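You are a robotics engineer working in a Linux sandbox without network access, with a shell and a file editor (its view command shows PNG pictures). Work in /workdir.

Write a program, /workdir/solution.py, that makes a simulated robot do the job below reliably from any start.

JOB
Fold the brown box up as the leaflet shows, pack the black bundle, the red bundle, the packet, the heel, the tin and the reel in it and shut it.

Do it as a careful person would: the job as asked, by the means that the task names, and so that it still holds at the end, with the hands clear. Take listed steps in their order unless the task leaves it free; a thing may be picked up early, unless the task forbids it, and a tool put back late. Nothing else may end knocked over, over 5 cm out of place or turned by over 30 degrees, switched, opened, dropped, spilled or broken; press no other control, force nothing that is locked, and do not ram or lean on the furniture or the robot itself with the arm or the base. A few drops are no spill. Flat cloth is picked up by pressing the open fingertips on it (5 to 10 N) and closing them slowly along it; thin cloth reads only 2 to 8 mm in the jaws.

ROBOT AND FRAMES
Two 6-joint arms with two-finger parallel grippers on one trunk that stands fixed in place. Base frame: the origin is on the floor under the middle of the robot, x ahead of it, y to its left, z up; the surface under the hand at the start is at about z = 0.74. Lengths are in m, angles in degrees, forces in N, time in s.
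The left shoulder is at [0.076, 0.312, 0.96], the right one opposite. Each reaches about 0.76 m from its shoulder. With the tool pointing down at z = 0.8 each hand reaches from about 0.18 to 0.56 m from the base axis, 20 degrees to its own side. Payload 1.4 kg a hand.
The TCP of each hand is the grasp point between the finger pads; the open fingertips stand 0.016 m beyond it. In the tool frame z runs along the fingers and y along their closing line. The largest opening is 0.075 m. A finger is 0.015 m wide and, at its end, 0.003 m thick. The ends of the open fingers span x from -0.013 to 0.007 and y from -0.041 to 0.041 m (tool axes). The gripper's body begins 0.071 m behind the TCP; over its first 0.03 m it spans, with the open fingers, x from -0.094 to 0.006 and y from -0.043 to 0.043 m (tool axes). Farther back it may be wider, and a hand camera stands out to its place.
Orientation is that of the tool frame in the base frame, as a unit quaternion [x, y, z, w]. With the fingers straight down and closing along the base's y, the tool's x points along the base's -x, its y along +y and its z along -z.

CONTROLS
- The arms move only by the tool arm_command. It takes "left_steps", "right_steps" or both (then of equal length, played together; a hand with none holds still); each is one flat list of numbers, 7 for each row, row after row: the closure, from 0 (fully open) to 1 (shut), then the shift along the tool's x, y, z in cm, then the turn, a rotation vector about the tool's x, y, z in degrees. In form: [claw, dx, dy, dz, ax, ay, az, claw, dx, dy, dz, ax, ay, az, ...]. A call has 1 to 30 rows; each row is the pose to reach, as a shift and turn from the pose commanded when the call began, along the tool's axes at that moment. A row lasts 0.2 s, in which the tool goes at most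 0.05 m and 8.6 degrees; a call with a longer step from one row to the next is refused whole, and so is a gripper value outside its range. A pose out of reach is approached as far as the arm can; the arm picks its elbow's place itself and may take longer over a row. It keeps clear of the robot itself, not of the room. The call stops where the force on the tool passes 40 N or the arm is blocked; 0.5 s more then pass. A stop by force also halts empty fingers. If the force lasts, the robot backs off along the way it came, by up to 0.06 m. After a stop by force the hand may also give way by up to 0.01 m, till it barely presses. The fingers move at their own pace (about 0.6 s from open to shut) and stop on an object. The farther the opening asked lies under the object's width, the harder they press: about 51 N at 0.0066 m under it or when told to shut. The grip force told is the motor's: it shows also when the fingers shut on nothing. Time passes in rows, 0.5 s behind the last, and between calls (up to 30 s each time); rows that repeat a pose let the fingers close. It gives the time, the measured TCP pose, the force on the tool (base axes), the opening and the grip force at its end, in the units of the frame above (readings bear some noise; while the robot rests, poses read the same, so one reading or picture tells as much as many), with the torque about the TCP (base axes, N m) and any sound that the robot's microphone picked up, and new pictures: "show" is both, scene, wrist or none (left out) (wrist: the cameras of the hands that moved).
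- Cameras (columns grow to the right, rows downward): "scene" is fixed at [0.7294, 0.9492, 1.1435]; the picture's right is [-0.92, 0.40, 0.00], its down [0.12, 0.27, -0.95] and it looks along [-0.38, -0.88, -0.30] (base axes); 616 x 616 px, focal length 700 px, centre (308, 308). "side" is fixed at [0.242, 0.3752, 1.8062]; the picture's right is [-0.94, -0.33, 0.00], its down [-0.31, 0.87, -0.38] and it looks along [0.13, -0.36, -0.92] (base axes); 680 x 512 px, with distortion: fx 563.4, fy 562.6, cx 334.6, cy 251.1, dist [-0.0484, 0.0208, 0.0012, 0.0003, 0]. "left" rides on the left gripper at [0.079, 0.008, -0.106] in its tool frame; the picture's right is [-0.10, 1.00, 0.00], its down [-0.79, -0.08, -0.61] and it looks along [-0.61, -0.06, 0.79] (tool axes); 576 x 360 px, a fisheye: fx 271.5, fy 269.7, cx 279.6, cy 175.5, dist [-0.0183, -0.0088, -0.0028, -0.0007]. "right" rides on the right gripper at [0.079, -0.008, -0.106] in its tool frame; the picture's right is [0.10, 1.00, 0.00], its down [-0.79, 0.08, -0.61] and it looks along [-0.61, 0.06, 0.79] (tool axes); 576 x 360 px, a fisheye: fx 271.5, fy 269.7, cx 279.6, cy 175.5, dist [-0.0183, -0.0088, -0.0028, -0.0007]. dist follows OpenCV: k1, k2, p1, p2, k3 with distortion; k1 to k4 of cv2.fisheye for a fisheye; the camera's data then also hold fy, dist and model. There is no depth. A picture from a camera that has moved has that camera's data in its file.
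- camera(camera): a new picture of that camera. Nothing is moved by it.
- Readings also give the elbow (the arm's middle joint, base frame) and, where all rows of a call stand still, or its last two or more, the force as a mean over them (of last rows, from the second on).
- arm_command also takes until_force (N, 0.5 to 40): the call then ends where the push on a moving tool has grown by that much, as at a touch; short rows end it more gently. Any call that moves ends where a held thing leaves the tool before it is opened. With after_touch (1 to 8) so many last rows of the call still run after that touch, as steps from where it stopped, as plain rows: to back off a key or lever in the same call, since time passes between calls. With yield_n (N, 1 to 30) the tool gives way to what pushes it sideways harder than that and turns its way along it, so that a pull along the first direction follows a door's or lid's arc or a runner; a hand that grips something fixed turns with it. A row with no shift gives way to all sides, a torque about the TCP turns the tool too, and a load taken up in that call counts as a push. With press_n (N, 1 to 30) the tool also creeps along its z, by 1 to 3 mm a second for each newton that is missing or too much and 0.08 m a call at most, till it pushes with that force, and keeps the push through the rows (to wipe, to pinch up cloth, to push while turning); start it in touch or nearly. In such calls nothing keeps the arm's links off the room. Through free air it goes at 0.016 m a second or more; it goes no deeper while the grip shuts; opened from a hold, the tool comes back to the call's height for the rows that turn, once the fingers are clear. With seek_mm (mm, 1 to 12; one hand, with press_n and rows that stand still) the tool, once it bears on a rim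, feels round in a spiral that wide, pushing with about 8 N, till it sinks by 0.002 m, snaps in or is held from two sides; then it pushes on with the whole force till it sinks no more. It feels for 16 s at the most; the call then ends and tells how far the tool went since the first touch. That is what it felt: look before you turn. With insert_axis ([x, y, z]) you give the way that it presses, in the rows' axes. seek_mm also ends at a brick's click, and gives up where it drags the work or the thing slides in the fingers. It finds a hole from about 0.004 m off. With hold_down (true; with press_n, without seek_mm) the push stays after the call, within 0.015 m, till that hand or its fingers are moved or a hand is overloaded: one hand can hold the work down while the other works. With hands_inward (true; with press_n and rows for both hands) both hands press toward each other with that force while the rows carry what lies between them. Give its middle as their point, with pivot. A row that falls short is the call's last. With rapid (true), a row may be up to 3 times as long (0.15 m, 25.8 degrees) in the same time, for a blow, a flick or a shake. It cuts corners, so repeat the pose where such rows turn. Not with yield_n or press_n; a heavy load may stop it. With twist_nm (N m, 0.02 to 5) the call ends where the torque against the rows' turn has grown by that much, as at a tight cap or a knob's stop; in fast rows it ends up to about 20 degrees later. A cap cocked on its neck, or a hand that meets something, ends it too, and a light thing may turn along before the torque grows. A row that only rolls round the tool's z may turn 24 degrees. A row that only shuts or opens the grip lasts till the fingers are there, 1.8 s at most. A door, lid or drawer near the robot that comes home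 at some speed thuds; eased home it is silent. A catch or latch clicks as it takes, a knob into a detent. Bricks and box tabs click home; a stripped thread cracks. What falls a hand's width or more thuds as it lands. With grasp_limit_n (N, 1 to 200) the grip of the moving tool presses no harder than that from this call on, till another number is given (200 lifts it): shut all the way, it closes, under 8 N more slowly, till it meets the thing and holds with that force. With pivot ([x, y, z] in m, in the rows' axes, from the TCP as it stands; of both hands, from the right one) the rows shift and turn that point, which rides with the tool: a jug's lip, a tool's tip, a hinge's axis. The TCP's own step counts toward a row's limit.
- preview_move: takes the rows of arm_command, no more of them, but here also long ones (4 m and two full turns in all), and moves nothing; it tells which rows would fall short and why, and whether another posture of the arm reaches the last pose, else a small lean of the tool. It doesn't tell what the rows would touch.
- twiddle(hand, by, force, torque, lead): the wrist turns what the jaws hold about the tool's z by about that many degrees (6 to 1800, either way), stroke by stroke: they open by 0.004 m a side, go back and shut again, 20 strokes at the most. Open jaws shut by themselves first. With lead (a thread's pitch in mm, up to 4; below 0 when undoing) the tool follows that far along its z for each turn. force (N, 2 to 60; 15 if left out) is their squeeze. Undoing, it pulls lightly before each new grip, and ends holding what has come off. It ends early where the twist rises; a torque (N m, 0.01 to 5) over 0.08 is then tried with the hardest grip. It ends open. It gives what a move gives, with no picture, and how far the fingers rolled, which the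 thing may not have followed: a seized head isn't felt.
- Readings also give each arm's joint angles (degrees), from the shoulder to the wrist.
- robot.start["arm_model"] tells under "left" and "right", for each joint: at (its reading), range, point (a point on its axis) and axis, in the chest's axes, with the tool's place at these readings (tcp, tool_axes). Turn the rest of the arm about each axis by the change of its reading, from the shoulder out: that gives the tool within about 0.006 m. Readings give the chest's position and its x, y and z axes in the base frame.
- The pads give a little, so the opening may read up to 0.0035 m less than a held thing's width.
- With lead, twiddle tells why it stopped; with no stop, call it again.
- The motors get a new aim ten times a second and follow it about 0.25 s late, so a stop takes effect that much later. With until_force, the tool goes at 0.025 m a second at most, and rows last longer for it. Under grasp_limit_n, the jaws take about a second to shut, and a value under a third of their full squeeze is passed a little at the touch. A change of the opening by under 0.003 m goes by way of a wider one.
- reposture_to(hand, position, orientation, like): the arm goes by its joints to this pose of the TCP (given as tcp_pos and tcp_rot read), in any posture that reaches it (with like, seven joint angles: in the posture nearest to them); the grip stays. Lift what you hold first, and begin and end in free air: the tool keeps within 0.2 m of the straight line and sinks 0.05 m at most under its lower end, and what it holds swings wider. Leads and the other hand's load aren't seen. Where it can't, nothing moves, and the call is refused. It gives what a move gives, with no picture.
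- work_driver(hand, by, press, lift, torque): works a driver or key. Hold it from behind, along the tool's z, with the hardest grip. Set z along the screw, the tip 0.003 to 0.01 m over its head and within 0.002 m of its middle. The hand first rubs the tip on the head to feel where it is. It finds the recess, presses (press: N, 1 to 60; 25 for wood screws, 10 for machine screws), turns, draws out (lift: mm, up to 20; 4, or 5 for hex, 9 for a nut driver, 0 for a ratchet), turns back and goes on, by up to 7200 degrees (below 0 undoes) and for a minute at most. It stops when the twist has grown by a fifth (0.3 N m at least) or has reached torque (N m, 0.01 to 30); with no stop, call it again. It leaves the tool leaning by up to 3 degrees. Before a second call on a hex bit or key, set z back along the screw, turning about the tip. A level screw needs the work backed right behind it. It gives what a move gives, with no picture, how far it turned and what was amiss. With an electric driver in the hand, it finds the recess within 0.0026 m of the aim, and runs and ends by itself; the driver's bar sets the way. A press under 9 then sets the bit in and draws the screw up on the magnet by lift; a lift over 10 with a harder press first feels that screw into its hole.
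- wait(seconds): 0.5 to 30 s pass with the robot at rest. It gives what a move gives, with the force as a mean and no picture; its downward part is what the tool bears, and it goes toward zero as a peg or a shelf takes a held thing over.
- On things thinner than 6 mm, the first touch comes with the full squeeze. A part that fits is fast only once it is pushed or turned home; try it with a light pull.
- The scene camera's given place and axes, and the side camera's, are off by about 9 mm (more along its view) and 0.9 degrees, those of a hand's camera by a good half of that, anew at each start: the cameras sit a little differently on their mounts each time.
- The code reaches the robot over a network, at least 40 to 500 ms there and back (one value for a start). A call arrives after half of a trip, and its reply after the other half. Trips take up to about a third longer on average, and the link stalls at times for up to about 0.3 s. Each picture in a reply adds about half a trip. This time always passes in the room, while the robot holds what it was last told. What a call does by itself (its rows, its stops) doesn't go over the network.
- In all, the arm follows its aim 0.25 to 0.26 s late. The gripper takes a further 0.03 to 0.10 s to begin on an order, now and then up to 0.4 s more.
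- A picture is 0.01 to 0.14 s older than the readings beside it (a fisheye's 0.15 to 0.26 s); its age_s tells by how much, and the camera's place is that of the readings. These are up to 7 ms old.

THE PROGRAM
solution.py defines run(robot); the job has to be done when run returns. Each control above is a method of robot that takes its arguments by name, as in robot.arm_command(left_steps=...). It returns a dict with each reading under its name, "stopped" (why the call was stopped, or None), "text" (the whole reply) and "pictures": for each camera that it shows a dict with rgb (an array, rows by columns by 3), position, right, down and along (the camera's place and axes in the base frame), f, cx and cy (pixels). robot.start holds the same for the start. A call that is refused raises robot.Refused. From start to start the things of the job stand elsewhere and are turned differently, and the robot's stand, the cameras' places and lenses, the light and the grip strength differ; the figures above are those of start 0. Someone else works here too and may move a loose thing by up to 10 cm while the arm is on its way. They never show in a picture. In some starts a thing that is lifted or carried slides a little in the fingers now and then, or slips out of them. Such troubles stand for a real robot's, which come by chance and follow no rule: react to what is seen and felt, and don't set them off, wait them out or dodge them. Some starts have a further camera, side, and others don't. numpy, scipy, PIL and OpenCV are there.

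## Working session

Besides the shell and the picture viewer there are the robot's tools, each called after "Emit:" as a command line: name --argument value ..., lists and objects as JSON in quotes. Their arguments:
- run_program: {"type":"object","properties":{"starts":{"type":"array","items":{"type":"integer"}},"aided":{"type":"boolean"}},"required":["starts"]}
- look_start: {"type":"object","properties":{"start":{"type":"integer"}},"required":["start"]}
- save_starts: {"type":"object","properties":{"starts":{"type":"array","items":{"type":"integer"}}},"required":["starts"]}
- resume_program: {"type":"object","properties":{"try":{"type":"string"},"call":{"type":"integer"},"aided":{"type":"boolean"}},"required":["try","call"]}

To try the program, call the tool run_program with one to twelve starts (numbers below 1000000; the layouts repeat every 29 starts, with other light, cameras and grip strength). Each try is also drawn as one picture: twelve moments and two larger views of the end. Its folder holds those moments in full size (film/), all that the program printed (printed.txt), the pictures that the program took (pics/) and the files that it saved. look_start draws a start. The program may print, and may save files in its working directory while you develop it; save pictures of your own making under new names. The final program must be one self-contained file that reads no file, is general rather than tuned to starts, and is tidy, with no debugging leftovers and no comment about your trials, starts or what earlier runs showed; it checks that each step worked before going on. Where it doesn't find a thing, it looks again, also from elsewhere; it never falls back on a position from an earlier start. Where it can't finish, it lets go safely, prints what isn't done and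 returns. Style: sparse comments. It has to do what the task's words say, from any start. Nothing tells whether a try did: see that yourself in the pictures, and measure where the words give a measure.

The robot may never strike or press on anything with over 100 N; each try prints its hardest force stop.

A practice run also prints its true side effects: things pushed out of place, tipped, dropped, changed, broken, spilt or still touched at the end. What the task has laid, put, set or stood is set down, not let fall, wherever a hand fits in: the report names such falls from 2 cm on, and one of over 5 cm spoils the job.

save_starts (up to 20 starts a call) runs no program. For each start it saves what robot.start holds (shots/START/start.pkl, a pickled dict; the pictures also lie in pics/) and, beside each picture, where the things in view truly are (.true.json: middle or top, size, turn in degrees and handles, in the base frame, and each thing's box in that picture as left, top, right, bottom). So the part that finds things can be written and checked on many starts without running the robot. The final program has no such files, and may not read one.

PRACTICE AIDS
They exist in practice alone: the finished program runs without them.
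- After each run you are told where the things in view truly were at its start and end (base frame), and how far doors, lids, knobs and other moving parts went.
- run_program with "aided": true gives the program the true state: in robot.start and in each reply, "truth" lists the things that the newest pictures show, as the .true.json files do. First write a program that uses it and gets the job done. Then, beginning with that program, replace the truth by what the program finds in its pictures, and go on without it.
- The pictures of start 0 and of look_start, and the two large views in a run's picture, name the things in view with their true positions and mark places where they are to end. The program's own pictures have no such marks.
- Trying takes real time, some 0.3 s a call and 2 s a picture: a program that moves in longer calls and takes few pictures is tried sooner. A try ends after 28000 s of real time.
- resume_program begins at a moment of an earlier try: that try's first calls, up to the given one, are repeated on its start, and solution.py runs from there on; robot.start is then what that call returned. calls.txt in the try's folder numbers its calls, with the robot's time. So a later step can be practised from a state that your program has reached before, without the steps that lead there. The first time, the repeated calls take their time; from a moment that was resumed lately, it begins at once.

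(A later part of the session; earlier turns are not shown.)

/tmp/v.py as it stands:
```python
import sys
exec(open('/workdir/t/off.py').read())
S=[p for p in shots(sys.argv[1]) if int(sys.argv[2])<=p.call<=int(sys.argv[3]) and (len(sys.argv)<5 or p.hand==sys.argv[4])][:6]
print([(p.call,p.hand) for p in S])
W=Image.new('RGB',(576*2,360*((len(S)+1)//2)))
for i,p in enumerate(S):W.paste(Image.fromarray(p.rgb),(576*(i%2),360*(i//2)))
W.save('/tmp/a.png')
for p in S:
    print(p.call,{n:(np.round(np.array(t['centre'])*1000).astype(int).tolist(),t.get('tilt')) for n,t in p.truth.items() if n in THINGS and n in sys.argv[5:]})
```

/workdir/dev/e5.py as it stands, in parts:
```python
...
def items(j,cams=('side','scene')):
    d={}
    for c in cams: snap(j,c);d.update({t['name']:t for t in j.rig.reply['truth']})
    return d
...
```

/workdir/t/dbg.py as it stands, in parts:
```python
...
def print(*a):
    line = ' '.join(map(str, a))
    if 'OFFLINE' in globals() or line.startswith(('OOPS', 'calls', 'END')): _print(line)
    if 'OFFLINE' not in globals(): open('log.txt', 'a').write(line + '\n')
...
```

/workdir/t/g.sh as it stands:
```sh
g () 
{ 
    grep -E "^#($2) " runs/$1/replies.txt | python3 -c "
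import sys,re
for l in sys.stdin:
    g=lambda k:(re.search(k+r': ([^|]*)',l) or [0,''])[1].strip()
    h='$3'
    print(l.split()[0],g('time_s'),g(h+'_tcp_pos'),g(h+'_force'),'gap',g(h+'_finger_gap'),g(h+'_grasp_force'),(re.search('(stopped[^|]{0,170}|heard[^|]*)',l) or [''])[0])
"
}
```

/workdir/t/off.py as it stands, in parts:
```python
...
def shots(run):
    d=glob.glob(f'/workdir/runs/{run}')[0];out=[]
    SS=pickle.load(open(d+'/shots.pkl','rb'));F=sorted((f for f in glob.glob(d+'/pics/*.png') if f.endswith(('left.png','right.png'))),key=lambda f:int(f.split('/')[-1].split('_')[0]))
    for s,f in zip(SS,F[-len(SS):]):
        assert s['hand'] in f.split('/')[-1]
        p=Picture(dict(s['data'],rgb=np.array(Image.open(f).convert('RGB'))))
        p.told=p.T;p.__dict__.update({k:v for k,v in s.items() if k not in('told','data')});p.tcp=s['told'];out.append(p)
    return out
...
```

View /tmp/b.png

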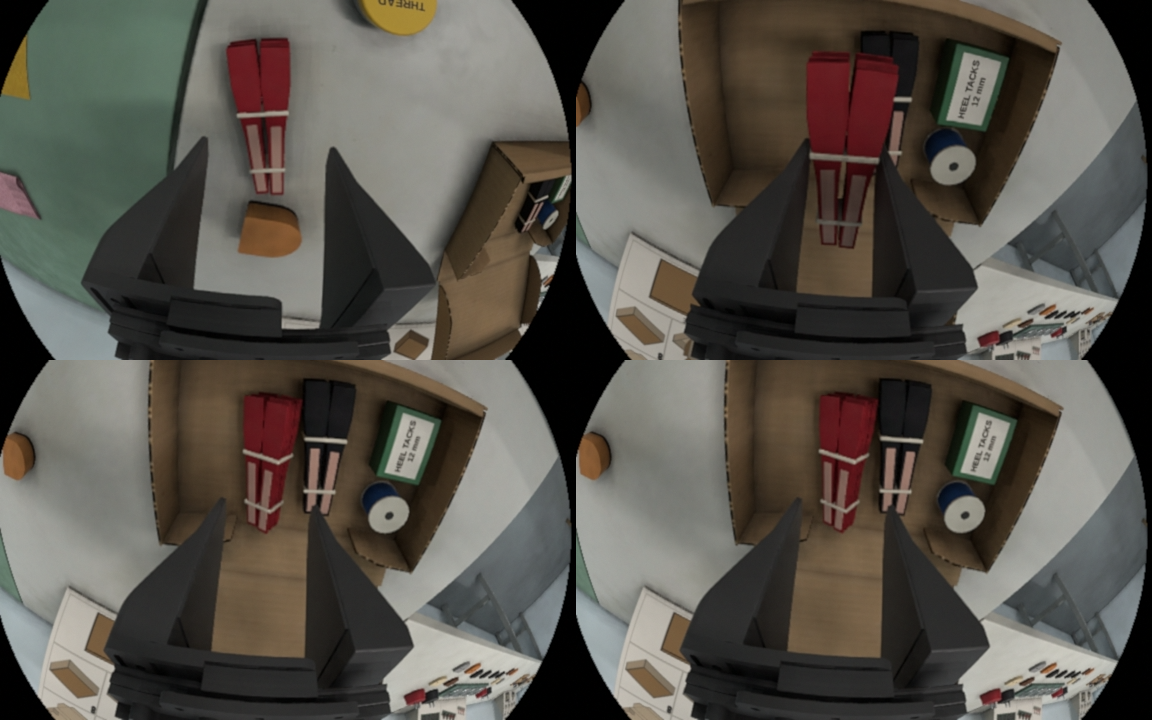

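View /tmp/a.png

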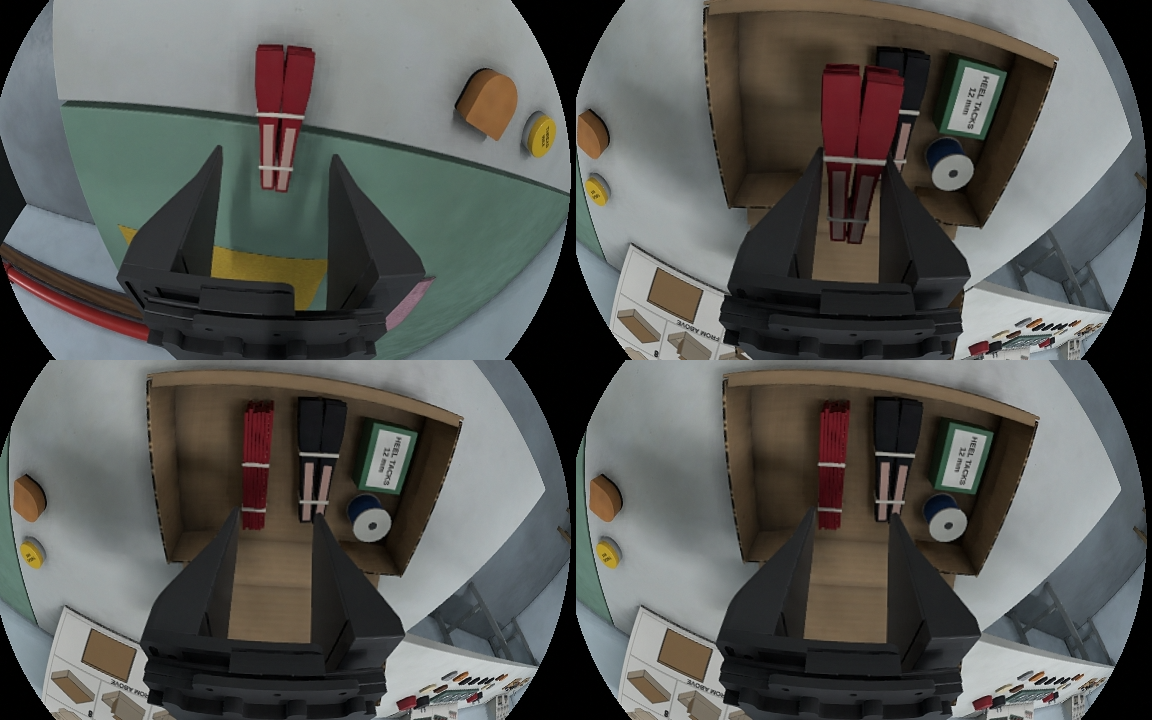

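```bash
cd /workdir; grep -H "left the tool" runs/08[789]_*/log.txt runs/09[01]_*/log.txt | cut -c6-190; grep -HE "set_down the \w+ hand missed" runs/08[789]_*/log.txt runs/09[01]_*/log.txt | cut -c6-80; ls -d runs/08[789]_* runs/09[01]_* | wc -l
echo == 52; sed -n '/^home/p;/saved h/,$p' runs/091_start52/log.txt | grep -vE "^     fol|look |OFF" | cut -c1-200 | head -30;  sed -n '1,/saved a/p' runs/091_start52/log.txt | grep -vE "look |OFF" | cut -c1-135
echo == 69; sed -n '/saved h/,$p' runs/091_start69/log.txt | grep -vE "^     fol|look |OFF" | cut -c1-150 | tail -22
```

```text
087_start0/log.txt:   STOP 268 ['left'] stopped in row 3 (left hand): the held thing left the tool; the commanded pose i [298.  31.  24.]
087_start11/log.txt:   STOP 149 ['left'] stopped in row 3 (left hand): the held thing left the tool; the commanded pose i [460. 120.   4.]
087_start14/log.txt:   STOP 186 ['right'] stopped in row 4 (right hand): the held thing left the tool; the commanded pose  [ 454. -163.    9.]
087_start14/log.txt:   STOP 305 ['left'] stopped in row 2 (left hand): the held thing left the tool; the commanded pose i [296. -18.  27.]
087_start14/log.txt:   STOP 307 ['left'] stopped in row 3 (left hand): the held thing left the tool; the commanded pose i [292. -19.  25.]
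087_start2/log.txt:   STOP 187 ['right'] stopped in row 3 (right hand): the held thing left the tool; the commanded pose  [458. -98.   7.]
087_start2/log.txt:   STOP 320 ['left'] stopped in row 2 (left hand): the held thing left the tool; the commanded pose i [300.  40.  28.]
087_start21/log.txt:   STOP 149 ['right'] stopped in row 2 (left hand): the held thing left the tool; the commanded pose i [357. -84.   5.]
087_start21/log.txt:   STOP 150 ['left', 'right'] stopped in row 2 (left hand): the held thing left the tool; the commanded pose i [455. 125.   3.] [358. -85.   6.]
087_start23/log.txt:   STOP 187 ['right'] stopped in row 3 (right hand): the held thing left the tool; the commanded pose  [ 450. -160.    8.]
087_start23/log.txt:   STOP 306 ['left'] stopped in row 3 (left hand): the held thing left the tool; the commanded pose i [301. -19.  25.]
087_start7/log.txt:   STOP 226 ['left'] stopped in row 3 (left hand): the held thing left the tool; the commanded pose i [451. 106.   7.]
087_start7/log.txt:   STOP 240 ['left'] stopped in row 3 (left hand): the held thing left the tool; the commanded pose i [451. 113.   5.]
088_start1/log.txt:   STOP 165 ['left'] stopped in row 4 (left hand): the held thing left the tool; the commanded pose i [456. 111.   7.]
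088_start1/log.txt:   STOP 182 ['left'] stopped in row 4 (left hand): the held thing left the tool; the commanded pose i [459. 110.  12.]
088_start1/log.txt:   STOP 199 ['left'] stopped in row 4 (left hand): the held thing left the tool; the commanded pose i [458. 110.   6.]
088_start1/log.txt:   STOP 214 ['left'] stopped in row 1 (left hand): the held thing left the tool; the commanded pose i [453. 114.   4.]
088_start1/log.txt:   STOP 225 ['left'] stopped in row 3 (left hand): the held thing left the tool; the commanded pose i [452. 108.   5.]
088_start13/log.txt:   STOP 138 ['left'] stopped in row 3 (left hand): the held thing left the tool; the commanded pose i [444. 164.   2.]
088_start13/log.txt:   STOP 139 ['left', 'right'] stopped in row 2 (left hand): the held thing left the tool; the commanded pose i [443. 167.   2.] [350. -38.   7.]
088_start13/log.txt:   STOP 140 ['left', 'right'] stopped in row 2 (left hand): the held thing left the tool; the commanded pose i [444. 169.   3.] [350. -38.   7.]
088_start14/log.txt:   STOP 410 ['left'] stopped in row 1 (left hand): the held thing left the tool; the commanded pose i [507. 188.  32.]
088_start19/log.txt:   STOP 149 ['left'] stopped in row 4 (left hand): the held thing left the tool; the commanded pose i [449.  99.   6.]
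088_start19/log.txt:   STOP 164 ['left'] stopped in row 1 (left hand): the held thing left the tool; the commanded pose i [450. 104.   4.]
088_start19/log.txt:   STOP 175 ['left'] stopped in row 3 (left hand): the held thing left the tool; the commanded pose i [446. 103.   3.]
088_start19/log.txt:   STOP 319 ['left'] stopped in row 2 (left hand): the held thing left the tool; the commanded pose i [296. -22.  22.]
088_start19/log.txt:   STOP 436 ['left'] stopped in row 11 (left hand): the held thing left the tool; the commanded pose  [356.   4.  75.]
088_start20/log.txt:   STOP 197 ['right'] stopped in row 3 (right hand): the held thing left the tool; the commanded pose  [ 457. -170.    6.]
088_start20/log.txt:   STOP 214 ['right'] stopped in row 5 (right hand): the held thing left the tool; the commanded pose  [ 462. -165.   13.]
088_start20/log.txt:   STOP 228 ['right'] stopped in row 3 (right hand): the held thing left the tool; the commanded pose  [ 456. -164.    4.]
088_start20/log.txt:   STOP 230 ['right'] stopped in row 1 (right hand): the held thing left the tool; the commanded pose  [ 456. -166.    4.]
088_start20/log.txt:   STOP 344 ['left'] stopped in row 2 (left hand): the held thing left the tool; the commanded pose i [302. -16.  32.]
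088_start20/log.txt:   STOP 346 ['left'] stopped in row 3 (left hand): the held thing left the tool; the commanded pose i [300. -17.  27.]
088_start21/log.txt:   STOP 194 ['right'] stopped in row 3 (right hand): the held thing left the tool; the commanded pose  [ 449. -154.    3.]
088_start25/log.txt:   STOP 167 ['left'] stopped in row 3 (left hand): the held thing left the tool; the commanded pose i [469. 100.   7.]
088_start25/log.txt:   STOP 203 ['left'] stopped in row 3 (left hand): the held thing left the tool; the commanded pose i [469. 105.   4.]
088_start4/log.txt:   STOP 270 ['left'] stopped in row 3 (left hand): the held thing left the tool; the commanded pose i [296.  41.  23.]
088_start6/log.txt:   STOP 127 ['left'] stopped in row 3 (left hand): the held thing left the tool; the commanded pose i [446. 121.   3.]
088_start6/log.txt:   STOP 165 ['right'] stopped in row 3 (right hand): the held thing left the tool; the commanded pose  [ 450. -149.    2.]
088_start6/log.txt:   STOP 166 ['left', 'right'] stopped in row 2 (right hand): the held thing left the tool; the commanded pose  [355.  47.   6.] [ 451. -152.    3.]
089_start1/log.txt:   STOP 221 ['right'] stopped in row 3 (right hand): the held thing left the tool; the commanded pose  [ 445. -165.    2.]
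089_start1/log.txt:   STOP 333 ['left'] stopped in row 2 (left hand): the held thing left the tool; the commanded pose i [300.  -9.  30.]
089_start13/log.txt:   STOP 147 ['left'] stopped in row 3 (left hand): the held thing left the tool; the commanded pose i [452. 159.   8.]
089_start13/log.txt:   STOP 310 ['left'] stopped in row 2 (left hand): the held thing left the tool; the commanded pose i [299.  32.  25.]
089_start13/log.txt:   STOP 514 ['right'] stopped in row 5 (right hand): the held thing left the tool; the commanded pose  [ 477. -189.   84.]
089_start19/log.txt:   STOP 298 ['left'] stopped in row 2 (left hand): the held thing left the tool; the commanded pose i [299. -19.  29.]
089_start19/log.txt:   STOP 300 ['left'] stopped in row 3 (left hand): the held thing left the tool; the commanded pose i [297. -20.  23.]
089_start19/log.txt:   STOP 303 ['left'] stopped in row 6 (left hand): the held thing left the tool; the commanded pose i [290. -12.   9.]
089_start3/log.txt:   STOP 172 ['left'] stopped in row 4 (left hand): the held thing left the tool; the commanded pose i [466. 148.   7.]
089_start3/log.txt:   STOP 189 ['left'] stopped in row 4 (left hand): the held thing left the tool; the commanded pose i [471. 143.  14.]
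089_start3/log.txt:   STOP 353 ['left'] stopped in row 2 (left hand): the held thing left the tool; the commanded pose i [297.  22.  30.]
089_start3/log.txt:   STOP 354 ['left', 'right'] stopped in row 2 (left hand): the held thing left the tool; the commanded pose i [297.  22.  28.] [379. -94.  10.]
089_start40/log.txt:   STOP 186 ['right'] stopped in row 4 (right hand): the held thing left the tool; the commanded pose  [ 466. -142.    7.]
089_start40/log.txt:   STOP 202 ['right'] stopped in row 4 (right hand): the held thing left the tool; the commanded pose  [ 471. -148.   11.]
089_start40/log.txt:   STOP 321 ['left'] stopped in row 3 (left hand): the held thing left the tool; the commanded pose i [306.  -6.  21.]
089_start5/log.txt:   STOP 184 ['right'] stopped in row 3 (right hand): the held thing left the tool; the commanded pose  [ 457. -159.    3.]
089_start51/log.txt:   STOP 207 ['right'] stopped in row 3 (right hand): the held thing left the tool; the commanded pose  [ 447. -166.    3.]
089_start7/log.txt:   STOP 164 ['left'] stopped in row 4 (left hand): the held thing left the tool; the commanded pose i [463.  96.   9.]
089_start7/log.txt:   STOP 181 ['left'] stopped in row 4 (left hand): the held thing left the tool; the commanded pose i [468.  96.  12.]
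089_start7/log.txt:   STOP 198 ['left'] stopped in row 4 (left hand): the held thing left the tool; the commanded pose i [469.  94.  15.]
089_start7/log.txt:   STOP 215 ['left'] stopped in row 4 (left hand): the held thing left the tool; the commanded pose i [468.  95.  13.]
089_start7/log.txt:   STOP 232 ['left'] stopped in row 3 (left hand): the held thing left the tool; the commanded pose i [468.  96.  12.]
089_start7/log.txt:   STOP 412 ['left'] stopped in row 2 (left hand): the held thing left the tool; the commanded pose i [299. -25.  29.]
089_start9/log.txt:   STOP 278 ['left'] stopped in row 2 (left hand): the held thing left the tool; the commanded pose i [296. -24.  24.]
090_start10/log.txt:   STOP 266 ['left'] stopped in row 6 (left hand): the held thing left the tool; the commanded pose i [294.  41.   8.]
090_start12/log.txt:   STOP 130 ['left'] stopped in row 3 (left hand): the held thing left the tool; the commanded pose i [455. 108.   4.]
090_start12/log.txt:   STOP 280 ['left'] stopped in row 2 (left hand): the held thing left the tool; the commanded pose i [300. -17.  32.]
090_start16/log.txt:   STOP 171 ['right'] stopped in row 3 (right hand): the held thing left the tool; the commanded pose  [ 445. -111.    3.]
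090_start17/log.txt:   STOP 280 ['left'] stopped in row 2 (left hand): the held thing left the tool; the commanded pose i [307.  35.  26.]
090_start17/log.txt:   STOP 282 ['left'] stopped in row 3 (left hand): the held thing left the tool; the commanded pose i [303.  36.  20.]
090_start24/log.txt:   STOP 141 ['left'] stopped in row 4 (left hand): the held thing left the tool; the commanded pose i [455. 163.   7.]
090_start24/log.txt:   STOP 155 ['left'] stopped in row 3 (left hand): the held thing left the tool; the commanded pose i [456. 170.   3.]
090_start24/log.txt:   STOP 339 ['left'] stopped in row 3 (left hand): the held thing left the tool; the commanded pose i [300.  34.  20.]
090_start24/log.txt:   STOP 340 ['left', 'right'] stopped in row 2 (left hand): the held thing left the tool; the commanded pose i [299.  33.  20.] [384. -80.  17.]
090_start26/log.txt:   STOP 172 ['left'] stopped in row 3 (left hand): the held thing left the tool; the commanded pose i [466. 110.   5.]
090_start26/log.txt:   STOP 203 ['left'] stopped in row 4 (left hand): the held thing left the tool; the commanded pose i [467. 105.   6.]
090_start26/log.txt:   STOP 217 ['left'] stopped in row 3 (left hand): the held thing left the tool; the commanded pose i [465. 109.   3.]
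090_start26/log.txt:   STOP 221 ['left'] stopped in row 3 (left hand): the held thing left the tool; the commanded pose i [470. 110.   6.]
090_start26/log.txt:   STOP 235 ['left'] stopped in row 3 (left hand): the held thing left the tool; the commanded pose i [466. 107.   3.]
090_start26/log.txt:   STOP 238 ['left'] stopped in row 4 (left hand): the held thing left the tool; the commanded pose i [468. 113.   6.]
090_start26/log.txt:   STOP 639 ['right'] stopped in row 3 (right hand): the held thing left the tool; the commanded pose  [ 527. -285.   44.]
090_start27/log.txt:   STOP 186 ['right'] stopped in row 3 (right hand): the held thing left the tool; the commanded pose  [ 464. -143.    3.]
090_start27/log.txt:   STOP 295 ['left'] stopped in row 2 (left hand): the held thing left the tool; the commanded pose i [307.  -1.  30.]
090_start28/log.txt:   STOP 166 ['left'] stopped in row 3 (left hand): the held thing left the tool; the commanded pose i [451. 113.   4.]
090_start28/log.txt:   STOP 167 ['left', 'right'] stopped in row 2 (left hand): the held thing left the tool; the commanded pose i [452. 117.   5.] [351. -86.   5.]
090_start28/log.txt:   STOP 182 ['left'] stopped in row 4 (left hand): the held thing left the tool; the commanded pose i [460. 110.   7.]
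090_start28/log.txt:   STOP 347 ['left'] stopped in row 2 (left hand): the held thing left the tool; the commanded pose i [304. -19.  29.]
090_start5/log.txt:   STOP 100 ['left'] stopped in row 1 (right hand): the held thing left the tool; the commanded pose  [333. 238. 253.]
090_start5/log.txt:   STOP 212 ['left'] stopped in row 3 (left hand): the held thing left the tool; the commanded pose i [466. 118.   2.]
091_start29/log.txt:   STOP 342 ['left'] stopped in row 2 (left hand): the held thing left the tool; the commanded pose i [298.  32.  29.]
091_start3/log.txt:   STOP 134 ['left'] stopped in row 4 (left hand): the held thing left the tool; the commanded pose i [462. 144.   6.]
091_start3/log.txt:   STOP 384 ['left'] stopped in row 6 (left hand): the held thing left the tool; the commanded pose i [304.  23.  12.]
091_start31/log.txt:   STOP 329 ['left'] stopped in row 3 (left hand): the held thing left the tool; the commanded pose i [298.  45.  24.]
091_start31/log.txt:   STOP 581 ['right'] stopped in row 8 (right hand): the held thing left the tool; the commanded pose  [ 438. -113.   91.]
091_start41/log.txt:   STOP 282 ['left'] stopped in row 2 (left hand): the held thing left the tool; the commanded pose i [303.  -1.  31.]
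091_start43/log.txt:   STOP 154 ['left'] stopped in row 3 (left hand): the held thing left the tool; the commanded pose i [455. 106.   8.]
091_start43/log.txt:   STOP 168 ['left'] stopped in row 3 (left hand): the held thing left the tool; the commanded pose i [454. 104.   5.]
091_start43/log.txt:   STOP 330 ['left'] stopped in row 3 (left hand): the held thing left the tool; the commanded pose i [293. -20.  26.]
091_start44/log.txt:   STOP 156 ['left'] stopped in row 3 (left hand): the held thing left the tool; the commanded pose i [448. 140.   3.]
091_start46/log.txt:   STOP 121 ['left'] stopped in row 4 (left hand): the held thing left the tool; the commanded pose i [461. 149.   6.]
091_start46/log.txt:   STOP 137 ['left'] stopped in row 4 (left hand): the held thing left the tool; the commanded pose i [468. 154.  16.]
091_start46/log.txt:   STOP 138 ['left', 'right'] stopped in row 1 (left hand): the held thing left the tool; the commanded pose i [468. 154.  16.] [359. -44.   4.]
091_start46/log.txt:   STOP 299 ['left'] stopped in row 3 (left hand): the held thing left the tool; the commanded pose i [300.  31.  20.]
091_start49/log.txt:   STOP 204 ['right'] stopped in row 3 (right hand): the held thing left the tool; the commanded pose  [ 449. -164.    4.]
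091_start49/log.txt:   STOP 313 ['left'] stopped in row 2 (left hand): the held thing left the tool; the commanded pose i [300. -17.  31.]
091_start5/log.txt:   STOP 184 ['right'] stopped in row 3 (right hand): the held thing left the tool; the commanded pose  [ 458. -162.    3.]
091_start5/log.txt:   STOP 185 ['left', 'right'] stopped in row 2 (right hand): the held thing left the tool; the commanded pose  [370.  37.   5.] [ 458. -164.    3.]
091_start52/log.txt:   STOP 153 ['left'] stopped in row 3 (left hand): the held thing left the tool; the commanded pose i [448. 101.   6.]
091_start52/log.txt:   STOP 170 ['left'] stopped in row 4 (left hand): the held thing left the tool; the commanded pose i [451. 103.  11.]
091_start52/log.txt:   STOP 184 ['left'] stopped in row 3 (left hand): the held thing left the tool; the commanded pose i [450. 109.   4.]
091_start69/log.txt:   STOP 183 ['right'] stopped in row 3 (right hand): the held thing left the tool; the commanded pose  [ 462. -139.    4.]
091_start69/log.txt:   STOP 333 ['left'] stopped in row 2 (left hand): the held thing left the tool; the commanded pose i [303.  -1.  29.]
088_start14/log.txt:#414 !! set_down the left hand missed its grip (354,-17
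088_start19/log.txt:#440 !! set_down the left hand missed its grip (345,-20
089_start8/log.txt:#432 !! set_down the left hand missed its grip (346,-3) 
089_start8/log.txt:#481 !! set_down the left hand missed its grip (346,-3) 
089_start8/log.txt:#746 !! set_down the right hand missed its grip (387,18)
089_start9/log.txt:#391 !! set_down the left hand missed its grip (355,-17)
089_start9/log.txt:#515 !! set_down the right hand missed its grip (398,-6)
089_start9/log.txt:#564 !! set_down the right hand missed its grip (398,-6)
090_start5/log.txt:#99 !! set_down the right hand missed its grip (436,3) y
091_start31/log.txt:#582 !! set_down the right hand missed its grip (391,1)
52
== 52
home [355. -30.] middle -113.99754684718874 edge 255 {'packet': [249.0, 179.0], 'black bundle': [-53.0, 219.0], 'reel': [137.0, 200.0], 'red bundle': [69.0, -308.0], 'tin': [316.0, -319.0], 'heel': [-
== saved h at call 441 t None
#447 take_front left g8.8/74.8 (346,-17) y1 t0 Lbear=101 back=24
#458 pick left black bundle g59.8/74.8 (339,-27) y-29 t0 
#472 pick left black bundle g59.9/74.8 (339,-27) y-29 t0 
#486 pick left black bundle g60.1/74.8 (339,-27) y-29 t0 
#500 pick left black bundle g59.4/74.8 (339,-27) y-29 t0 
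#514 pick left black bundle g59.6/74.8 (339,-27) y-29 t0 
#528 pick left black bundle g59.6/74.8 (339,-27) y-29 t0 
#542 pick left black bundle g59.6/74.8 (339,-27) y-29 t0 
#556 pick left black bundle g59.8/74.8 (339,-27) y-29 t0 
  packed black bundle in_box False seen False true (array([-136.,  158.,   10.]), 0)
#564 pick left reel g33.3/74.8 (339,-27) y-29 t0 
#570 set_down left reel g41.9/74.8 (339,-27) y-29 t0 
  packed reel in_box True seen [24. 65. -0.] true (array([23., 66., 18.]), 0)
#582 drag left packet g0.0/74.8 (339,-27) y-29 t0 
#590 pick left packet g39.6/74.8 (339,-27) y-29 t0 
#596 set_down left packet g48.5/74.8 (343,-22) y-28 t0 
  packed packet in_box True seen [-25.  68.   0.] true (array([-29.,  67.,  14.]), 0)
#606 take_front left g8.7/74.8 (338,-20) y-28 t0 Lbear=101 back=23
#621 pick right heel g74.9/50.0 (390,-10) y26 t0 
#628 set_down right heel g74.9/59.1 (388,-12) y25 t0 
  packed heel in_box True seen [-29. -69.   0.] true (array([-30., -72.,  14.]), 0)
#640 pick right red bundle g74.9/32.7 (388,-12) y25 t0 
#646 set_down right red bundle g74.9/42.0 (388,-12) y25 t0 
  packed red bundle in_box True seen [  5. -20.  -0.] true (array([  2., -21.,  13.]), 0)
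#659 drag right tin g74.9/0.1 (388,-12) y25 t0 
#667 pick right tin g74.9/46.1 (388,-12) y25 t0 
#673 set_down right tin g74.9/55.1 (388,-12) y25 t0 
  packed tin in_box True seen [ 27. -69.   0.] true (array([ 27., -71.,  13.]), 0)
mode None
#82 pick left black bundle g32.0/75.1 (429,-105) y-1 t0 
#86 set_down left black bundle g40.7/75.1 (429,-105) y-1 t0 
#94 pick left reel g32.6/75.1 (429,-105) y-1 t0 
#98 set_down left reel g41.2/75.1 (429,-105) y-1 t0 
#121 slide_blank  g0.0/0.0 (344,-39) y0 t0 
home [355. -30.] middle -113.99754684718874 edge 255 {'packet': [249.0, 179.0], 'black bundle': [-53.0, 219.0], 'reel': [137.0, 200.0],
== saved a at call 134 t None
== 69
#465 drag left reel g60.4/74.7 (346,-19) y-29 t0 
#473 pick left reel g32.8/74.7 (346,-19) y-29 t0 
#479 set_down left reel g41.7/74.7 (346,-19) y-29 t0 
  packed reel in_box True seen [28. 66. -0.] true (array([28., 67., 18.]), 0)
#494 drag left packet g0.1/74.7 (346,-19) y-29 t0 
#502 pick left packet g39.6/74.7 (346,-19) y-29 t0 
#508 set_down left packet g48.9/74.7 (348,-17) y-29 t0 
  packed packet in_box True seen [-22.  69.   0.] true (array([-27.,  69.,  14.]), 0)
#518 take_front left g8.7/74.7 (346,-15) y-28 t0 Lbear=98 back=22
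#535 pick right red bundle g74.5/32.3 (395,-12) y23 t0 
#541 set_down right red bundle g74.5/41.1 (395,-11) y23 t0 
  packed red bundle in_box True seen [  4. -20.   0.] true (array([  0., -20.,  13.]), 0)
#552 drag right heel g74.5/0.0 (395,-11) y23 t0 
#562 pick right heel g74.5/49.3 (395,-11) y23 t0 
#568 set_down right heel g74.5/58.0 (391,-14) y22 t0 
  packed heel in_box True seen [-31. -66.   0.] true (array([-30., -70.,  14.]), 0)
#579 drag right tin g74.5/0.1 (391,-14) y22 t0 
   STOP 593 ['right'] stopped in row 6 (right hand): the arm was blocked (hand on something outside);  [ 743. -217.   46.]
#593 !! drag stopped in row 6 (right hand): the arm was blocked (hand on something outside); the commanded pose is now the measured one (391,-14) y22 
  RECOVER 593 stopped in row 6 (right hand): the arm was blocked (hand on something outside); the comman ['drag', '_go3', 'go', 'move', 'play', 'halt'
OOPS Failed('the right arm cannot reach [438.  -5. 905.]') ['travel:1104', '_go3:2301', 'go:1077', 'move:459', 'plan:449', 'rows:396']
calls 633 pics 220 real 1413 cpu 132 start 06:51:01
```

```bash
cd /workdir && . t/g.sh; g 091_start52 "45[6-9]|46[0-9]|47[0-2]" left; grep -E "^#4(5[0-9]|6[0-9]|7[0-2]) " runs/091_start52/replies.txt | grep -o "out of reach.\{0,150\}" | head -3; python3 /tmp/v.py 091_start52 459 470 left "black bundle"; cp /tmp/a.png /tmp/b.png; g 091_start69 "57[0-9]|58[0-9]|59[0-9]" right;  python3 /tmp/v.py 091_start69 569 594 right tin
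```

```text
#457 954.5 [0.3003, 0.2328, 0.8237] [1.5, -0.7, -0.4] gap 0.0598 0.1 
#459 958.1 [0.327, 0.2365, 1.003] [-0.8, -0.4, 0.0] gap 0.075 0.0 
#460 960.1 [0.4635, 0.2821, 0.9699] [-2.4, 1.0, -0.9] gap 0.075 0.1 
#463 962.6 [0.2995, 0.2627, 1.0018] [1.3, -0.4, 0.4] gap 0.075 0.0 
#466 965.2 [0.3315, 0.2348, 1.0003] [-1.8, -0.3, -2.1] gap 0.075 0.1 
#469 969.4 [0.2872, 0.1902, 0.8053] [0.5, 0.3, 1.2] gap 0.0599 0.0 
#471 971.0 [0.3009, 0.2345, 0.8206] [1.6, -1.9, -1.0] gap 0.0599 0.0 
[(461, 'left'), (464, 'left'), (467, 'left'), (470, 'left')]
461 {'black bundle': ([297, 177, 750], 0)}
464 {'black bundle': ([297, 177, 750], 0)}
467 {'black bundle': ([297, 177, 750], 0)}
470 {'black bundle': ([297, 177, 750], 0)}
#572 1236.2 [0.7292, -0.2373, 0.8028] [-4.9, -0.7, 0.2] gap 0.0001 40.3 
#574 1237.9 [0.7341, -0.2309, 0.7899] [-4.7, -0.5, 0.2] gap 0.0001 39.8 
#575 1241.3 [0.7462, -0.2312, 0.7684] [-0.1, 0.1, 5.6] gap 0.0001 40.0 
#576 1242.4 [0.7438, -0.2303, 0.7687] [0.4, 0.4, 5.7] gap 0.0001 39.8 
#577 1243.9 [0.7007, -0.2333, 0.7713] [0.0, -0.8, 5.4] gap 0.0001 39.9 
#578 1245.6 [0.6552, -0.2367, 0.7539] [4.8, 0.7, -0.1] gap 0.0001 40.3 
#579 1247.9 [0.6616, -0.2338, 0.8195] [-0.2, -0.2, -0.1] gap 0.0001 40.0 
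#580 1252.6 [0.3254, -0.2461, 1.0061] [1.5, 0.3, 1.8] gap 0.0747 0.0 
#581 1254.8 [0.4617, -0.295, 0.9732] [-2.5, -0.4, -1.6] gap 0.0747 0.0 
#584 1257.7 [0.2988, -0.2722, 1.0052] [0.1, -0.6, 1.3] gap 0.0747 0.0 
#587 1260.6 [0.3294, -0.2442, 1.0009] [-1.3, 0.1, -1.7] gap 0.0747 0.0 
#590 1265.9 [0.7154, -0.2317, 0.8011] [-3.7, 0.1, 0.4] gap 0.0 38.4 
#592 1267.5 [0.7184, -0.2331, 0.7952] [0.2, -0.2, 1.6] gap 0.0 38.1 
#593 1271.1 [0.7307, -0.231, 0.7922] [0.5, 0.1, -0.2] gap 0.0 38.1 stopped in row 6 (right hand): the arm was blocked (hand on something outside); the commanded pose is now the measured one

#594 1272.2 [0.7309, -0.231, 0.7927] [0.5, 0.0, 0.7] gap 0.0 38.3 
#595 1273.2 [0.7304, -0.2306, 0.7929] [2.3, 0.4, 1.6] gap 0.0 37.9 
#596 1274.6 [0.7307, -0.231, 0.793] [-1.0, 0.6, -0.3] gap 0.0 38.0 
#597 1276.2 [0.6902, -0.2351, 0.8204] [1.7, 0.1, -1.0] gap 0.0 38.2 
#598 1280.8 [0.3265, -0.2464, 1.0084] [1.6, 0.2, 0.5] gap 0.0745 0.1 
[(570, 'right'), (571, 'right'), (573, 'right'), (583, 'right'), (586, 'right'), (589, 'right')]
570 {'tin': ([740, -228, 750], 0)}
571 {'tin': ([740, -228, 750], 0)}
573 {'tin': ([740, -228, 750], 0)}
583 {'tin': ([712, -231, 763], 97)}
586 {'tin': ([712, -231, 763], 97)}
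589 {'tin': ([712, -231, 763], 97)}
```

View /tmp/b.png

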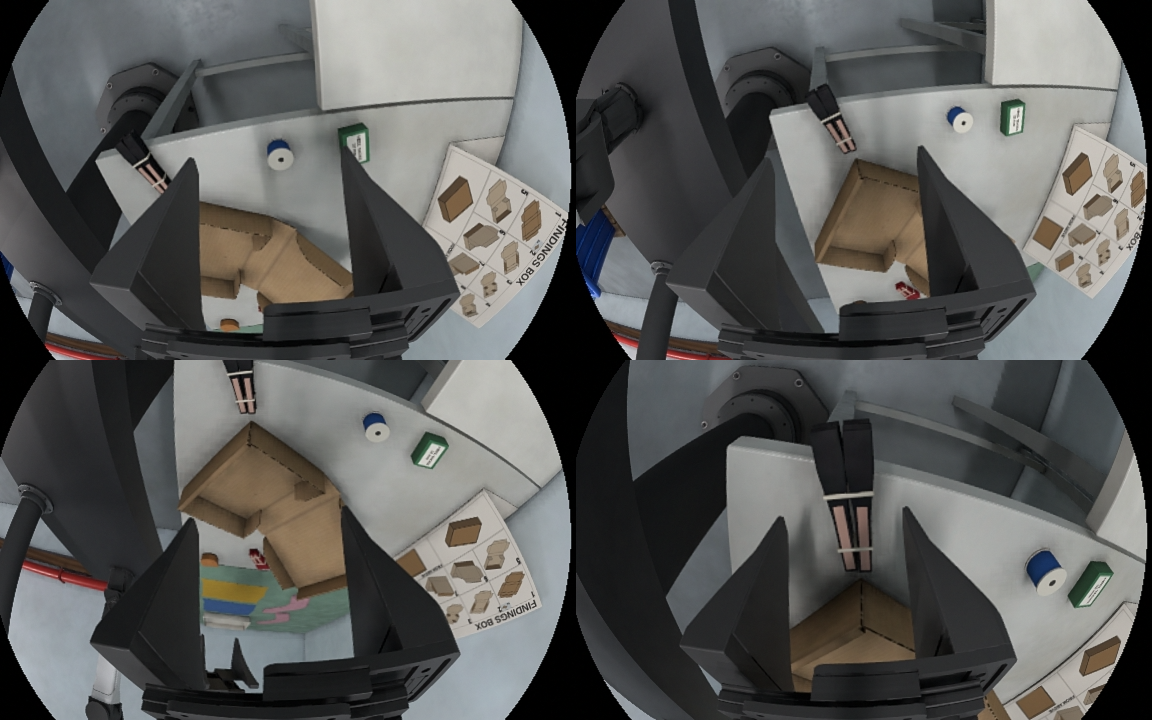

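View /tmp/a.png

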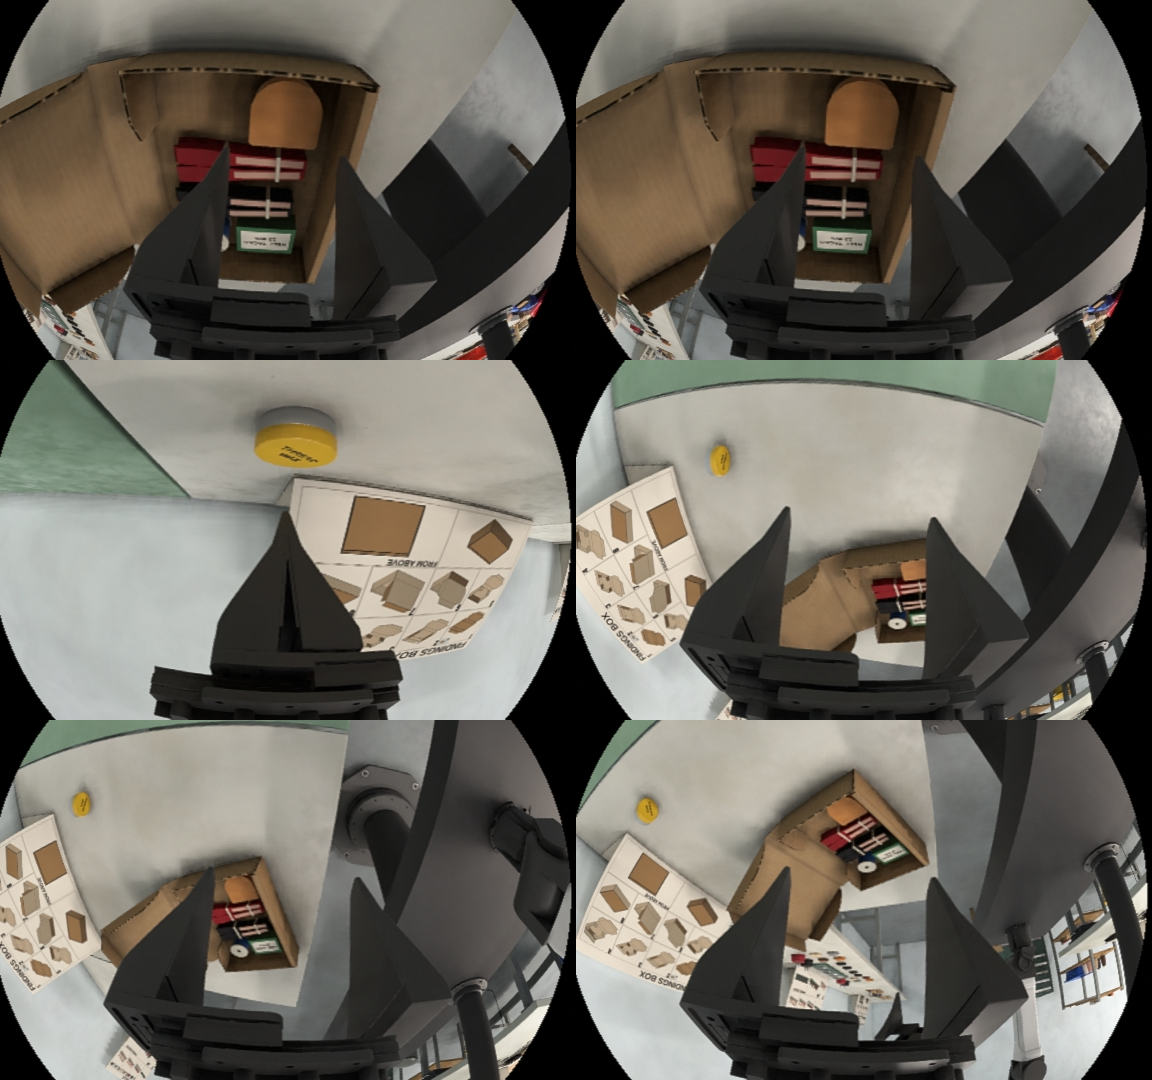

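```bash
cd /workdir && cat > /tmp/dr.py <<'E'
import pickle,glob,re,sys,numpy as np
out=[]
for d in sorted(sum((glob.glob(f'/workdir/runs/{p}_*') for p in sys.argv[1:]),[])):
    try: S=pickle.load(open(d+'/shots.pkl','rb'))
    except: continue
    rep={int(l.split()[0][1:]):l for l in open(d+'/replies.txt') if l[0]=='#'}
    P=lambda c,h,k='_tcp_pos':np.array(eval(re.search(h+k+r': (\[[^\]]*\])',rep[c])[1]))
    for l in open(d+'/log.txt'):
        m=re.match(r'#(\d+) drag (\w+) (.*) g',l)
        if not m or m[3]=='reel': continue
        c,h,n=int(m[1]),m[2],m[3]
        b=[s for s in S if s['call']<c and n in s['truth']];a=[s for s in S if s['call']>c and n in s['truth']]
        if not a or not b or c-b[-1]['call']<4: continue
        c0=b[-1]['call']+2
        if any(k not in rep for k in range(c0,c)): continue
        p0,p1=(np.array(s['truth'][n]['centre'])*1000 for s in(b[-1],a[0]))
        f=(P(c-1,h)-P(c0+1,h))[:2]*1000;L=np.linalg.norm(f)
        r=np.hypot(p0[0]-60,abs(p0[1])-300)
        out.append((r,f"{d[-11:]:11} {n[:6]:6} r{r:.0f} finger {L:.0f} lag {L-(p1-p0)[:2]@f/L:.0f} tilt {a[0]['truth'][n]['tilt']} Fz",[round(P(k,h,'_force')[2]) for k in range(c0+1,c)]))
lag=[int(o[1].split('lag')[1].split()[0]) for o in out]
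print(len(out),np.percentile(lag,[10,50,75,90]))
for o,g in sorted(zip(out,lag)):
    if g>14 or o[0]>635: print(o[1],o[2])
E
python3 /tmp/dr.py 088 089 090 091 2>&1 | grep -v 090_start15 | cut -c1-100 | head -50
```

```text
/tmp/dr.py:19: RuntimeWarning: invalid value encountered in scalar divide
  out.append((r,f"{d[-11:]:11} {n[:6]:6} r{r:.0f} finger {L:.0f} lag {L-(p1-p0)[:2]@f/L:.0f} tilt {a
Traceback (most recent call last):
  File "/tmp/dr.py", line 20, in <module>
    lag=[int(o[1].split('lag')[1].split()[0]) for o in out]
         ~~~^^^^^^^^^^^^^^^^^^^^^^^^^^^^^^^^^
ValueError: invalid literal for int() with base 10: 'nan'
```

```bash
cd /workdir && sed -i 's/^        r=np.hypot(p0/        if L<15 or "090_start15" in d: continue\n        r=np.hypot(p0/' /tmp/dr.py && python3 /tmp/dr.py 088 089 090 091 2>&1 | cut -c1-100 | head -44
```

```text
88 [-6.   0.   2.  22.9]
/089_start9 packet r387 finger 41 lag 41 tilt 90 Fz [0, 1]
/089_start9 packet r387 finger 72 lag 72 tilt 90 Fz [0, 0, 1]
/089_start8 heel   r430 finger 48 lag 46 tilt 85 Fz [7, -1]
088_start14 packet r500 finger 70 lag 16 tilt 0 Fz [6, 0, 5]
090_start28 heel   r509 finger 46 lag 15 tilt 0 Fz [6, 5, 4]
/089_start9 heel   r513 finger 50 lag 39 tilt 0 Fz [6, 5, 0]
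091_start43 red bu r535 finger 79 lag 64 tilt 0 Fz [7, 0, 0]
089_start19 heel   r556 finger 112 lag 52 tilt 0 Fz [6, 4, 1, 0]
/089_start9 heel   r577 finger 130 lag 66 tilt 0 Fz [8, 5, 5, 1]
090_start28 heel   r586 finger 138 lag 62 tilt 0 Fz [7, 5, 5, 0]
091_start31 packet r639 finger 187 lag 9 tilt 0 Fz [8, 3, 4, 5, 1, 4]
089_start40 packet r682 finger 232 lag 5 tilt 0 Fz [6, 5, 4, 3, 4, 6, 4]
091_start69 packet r682 finger 226 lag 8 tilt 0 Fz [6, 4, 5, 5, 5, 6, 6]
091_start69 tin    r684 finger 89 lag 61 tilt 97 Fz [6, 5, 0]
```

```bash
cd /workdir; python3 - <<'E'
import pickle,glob
for d in sorted(glob.glob('runs/08[89]_*')+glob.glob('runs/09[01]_*')):
    S=pickle.load(open(d+'/shots.pkl','rb'));seen={}
    for s in S:
        for n,t in s['truth'].items():
            if n in('tin','heel','reel','packet','red bundle','black bundle') and t['tilt']>15 and t['centre'][2]<0.79: 
                v=seen.setdefault(n,[])
                if not v or abs(v[-1][1]-t['tilt'])>15:v.append((s['call'],t['tilt']))
    if seen:print(d[5:],seen)
E
python3 /tmp/v.py 091_start69 599 612 right tin | head -2;  grep -n "tin" runs/089_start40/log.txt | cut -c1-110 | tail -5
```

```text
088_start19 {'black bundle': [(438, 88)]}
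089_start19 {'red bundle': [(499, 33)]}
089_start40 {'tin': [(563, 86)]}
089_start8 {'black bundle': [(438, 32)], 'reel': [(487, 90)], 'packet': [(636, 90)], 'heel': [(752, 34), (788, 85)]}
089_start9 {'packet': [(397, 90)], 'red bundle': [(521, 29)], 'tin': [(570, 30)]}
090_start28 {'tin': [(558, 27)]}
091_start31 {'heel': [(588, 85)]}
091_start41 {'red bundle': [(479, 90)]}
091_start49 {'red bundle': [(522, 32), (539, 90)], 'heel': [(580, 58), (603, 85)]}
091_start69 {'tin': [(582, 97), (599, 180)]}
[(600, 'right'), (603, 'right'), (606, 'right'), (609, 'right'), (612, 'right')]
600 {'tin': ([681, -229, 750], 180)}
172:  packed tin in_box False seen [ 223. -277.   -0.] true (array([ 184., -333.,   24.]), 86)
193:#785 drag right tin g75.1/0.0 (392,-16) y23 t0 
194:#793 pick right tin g75.1/45.8 (392,-16) y23 t0 
196:#799 set_down right tin g75.1/54.6 (392,-16) y23 t0 
198:  packed tin in_box True seen [ 30. -67.  -0.] true (array([ 29., -67.,  13.]), 0)
```

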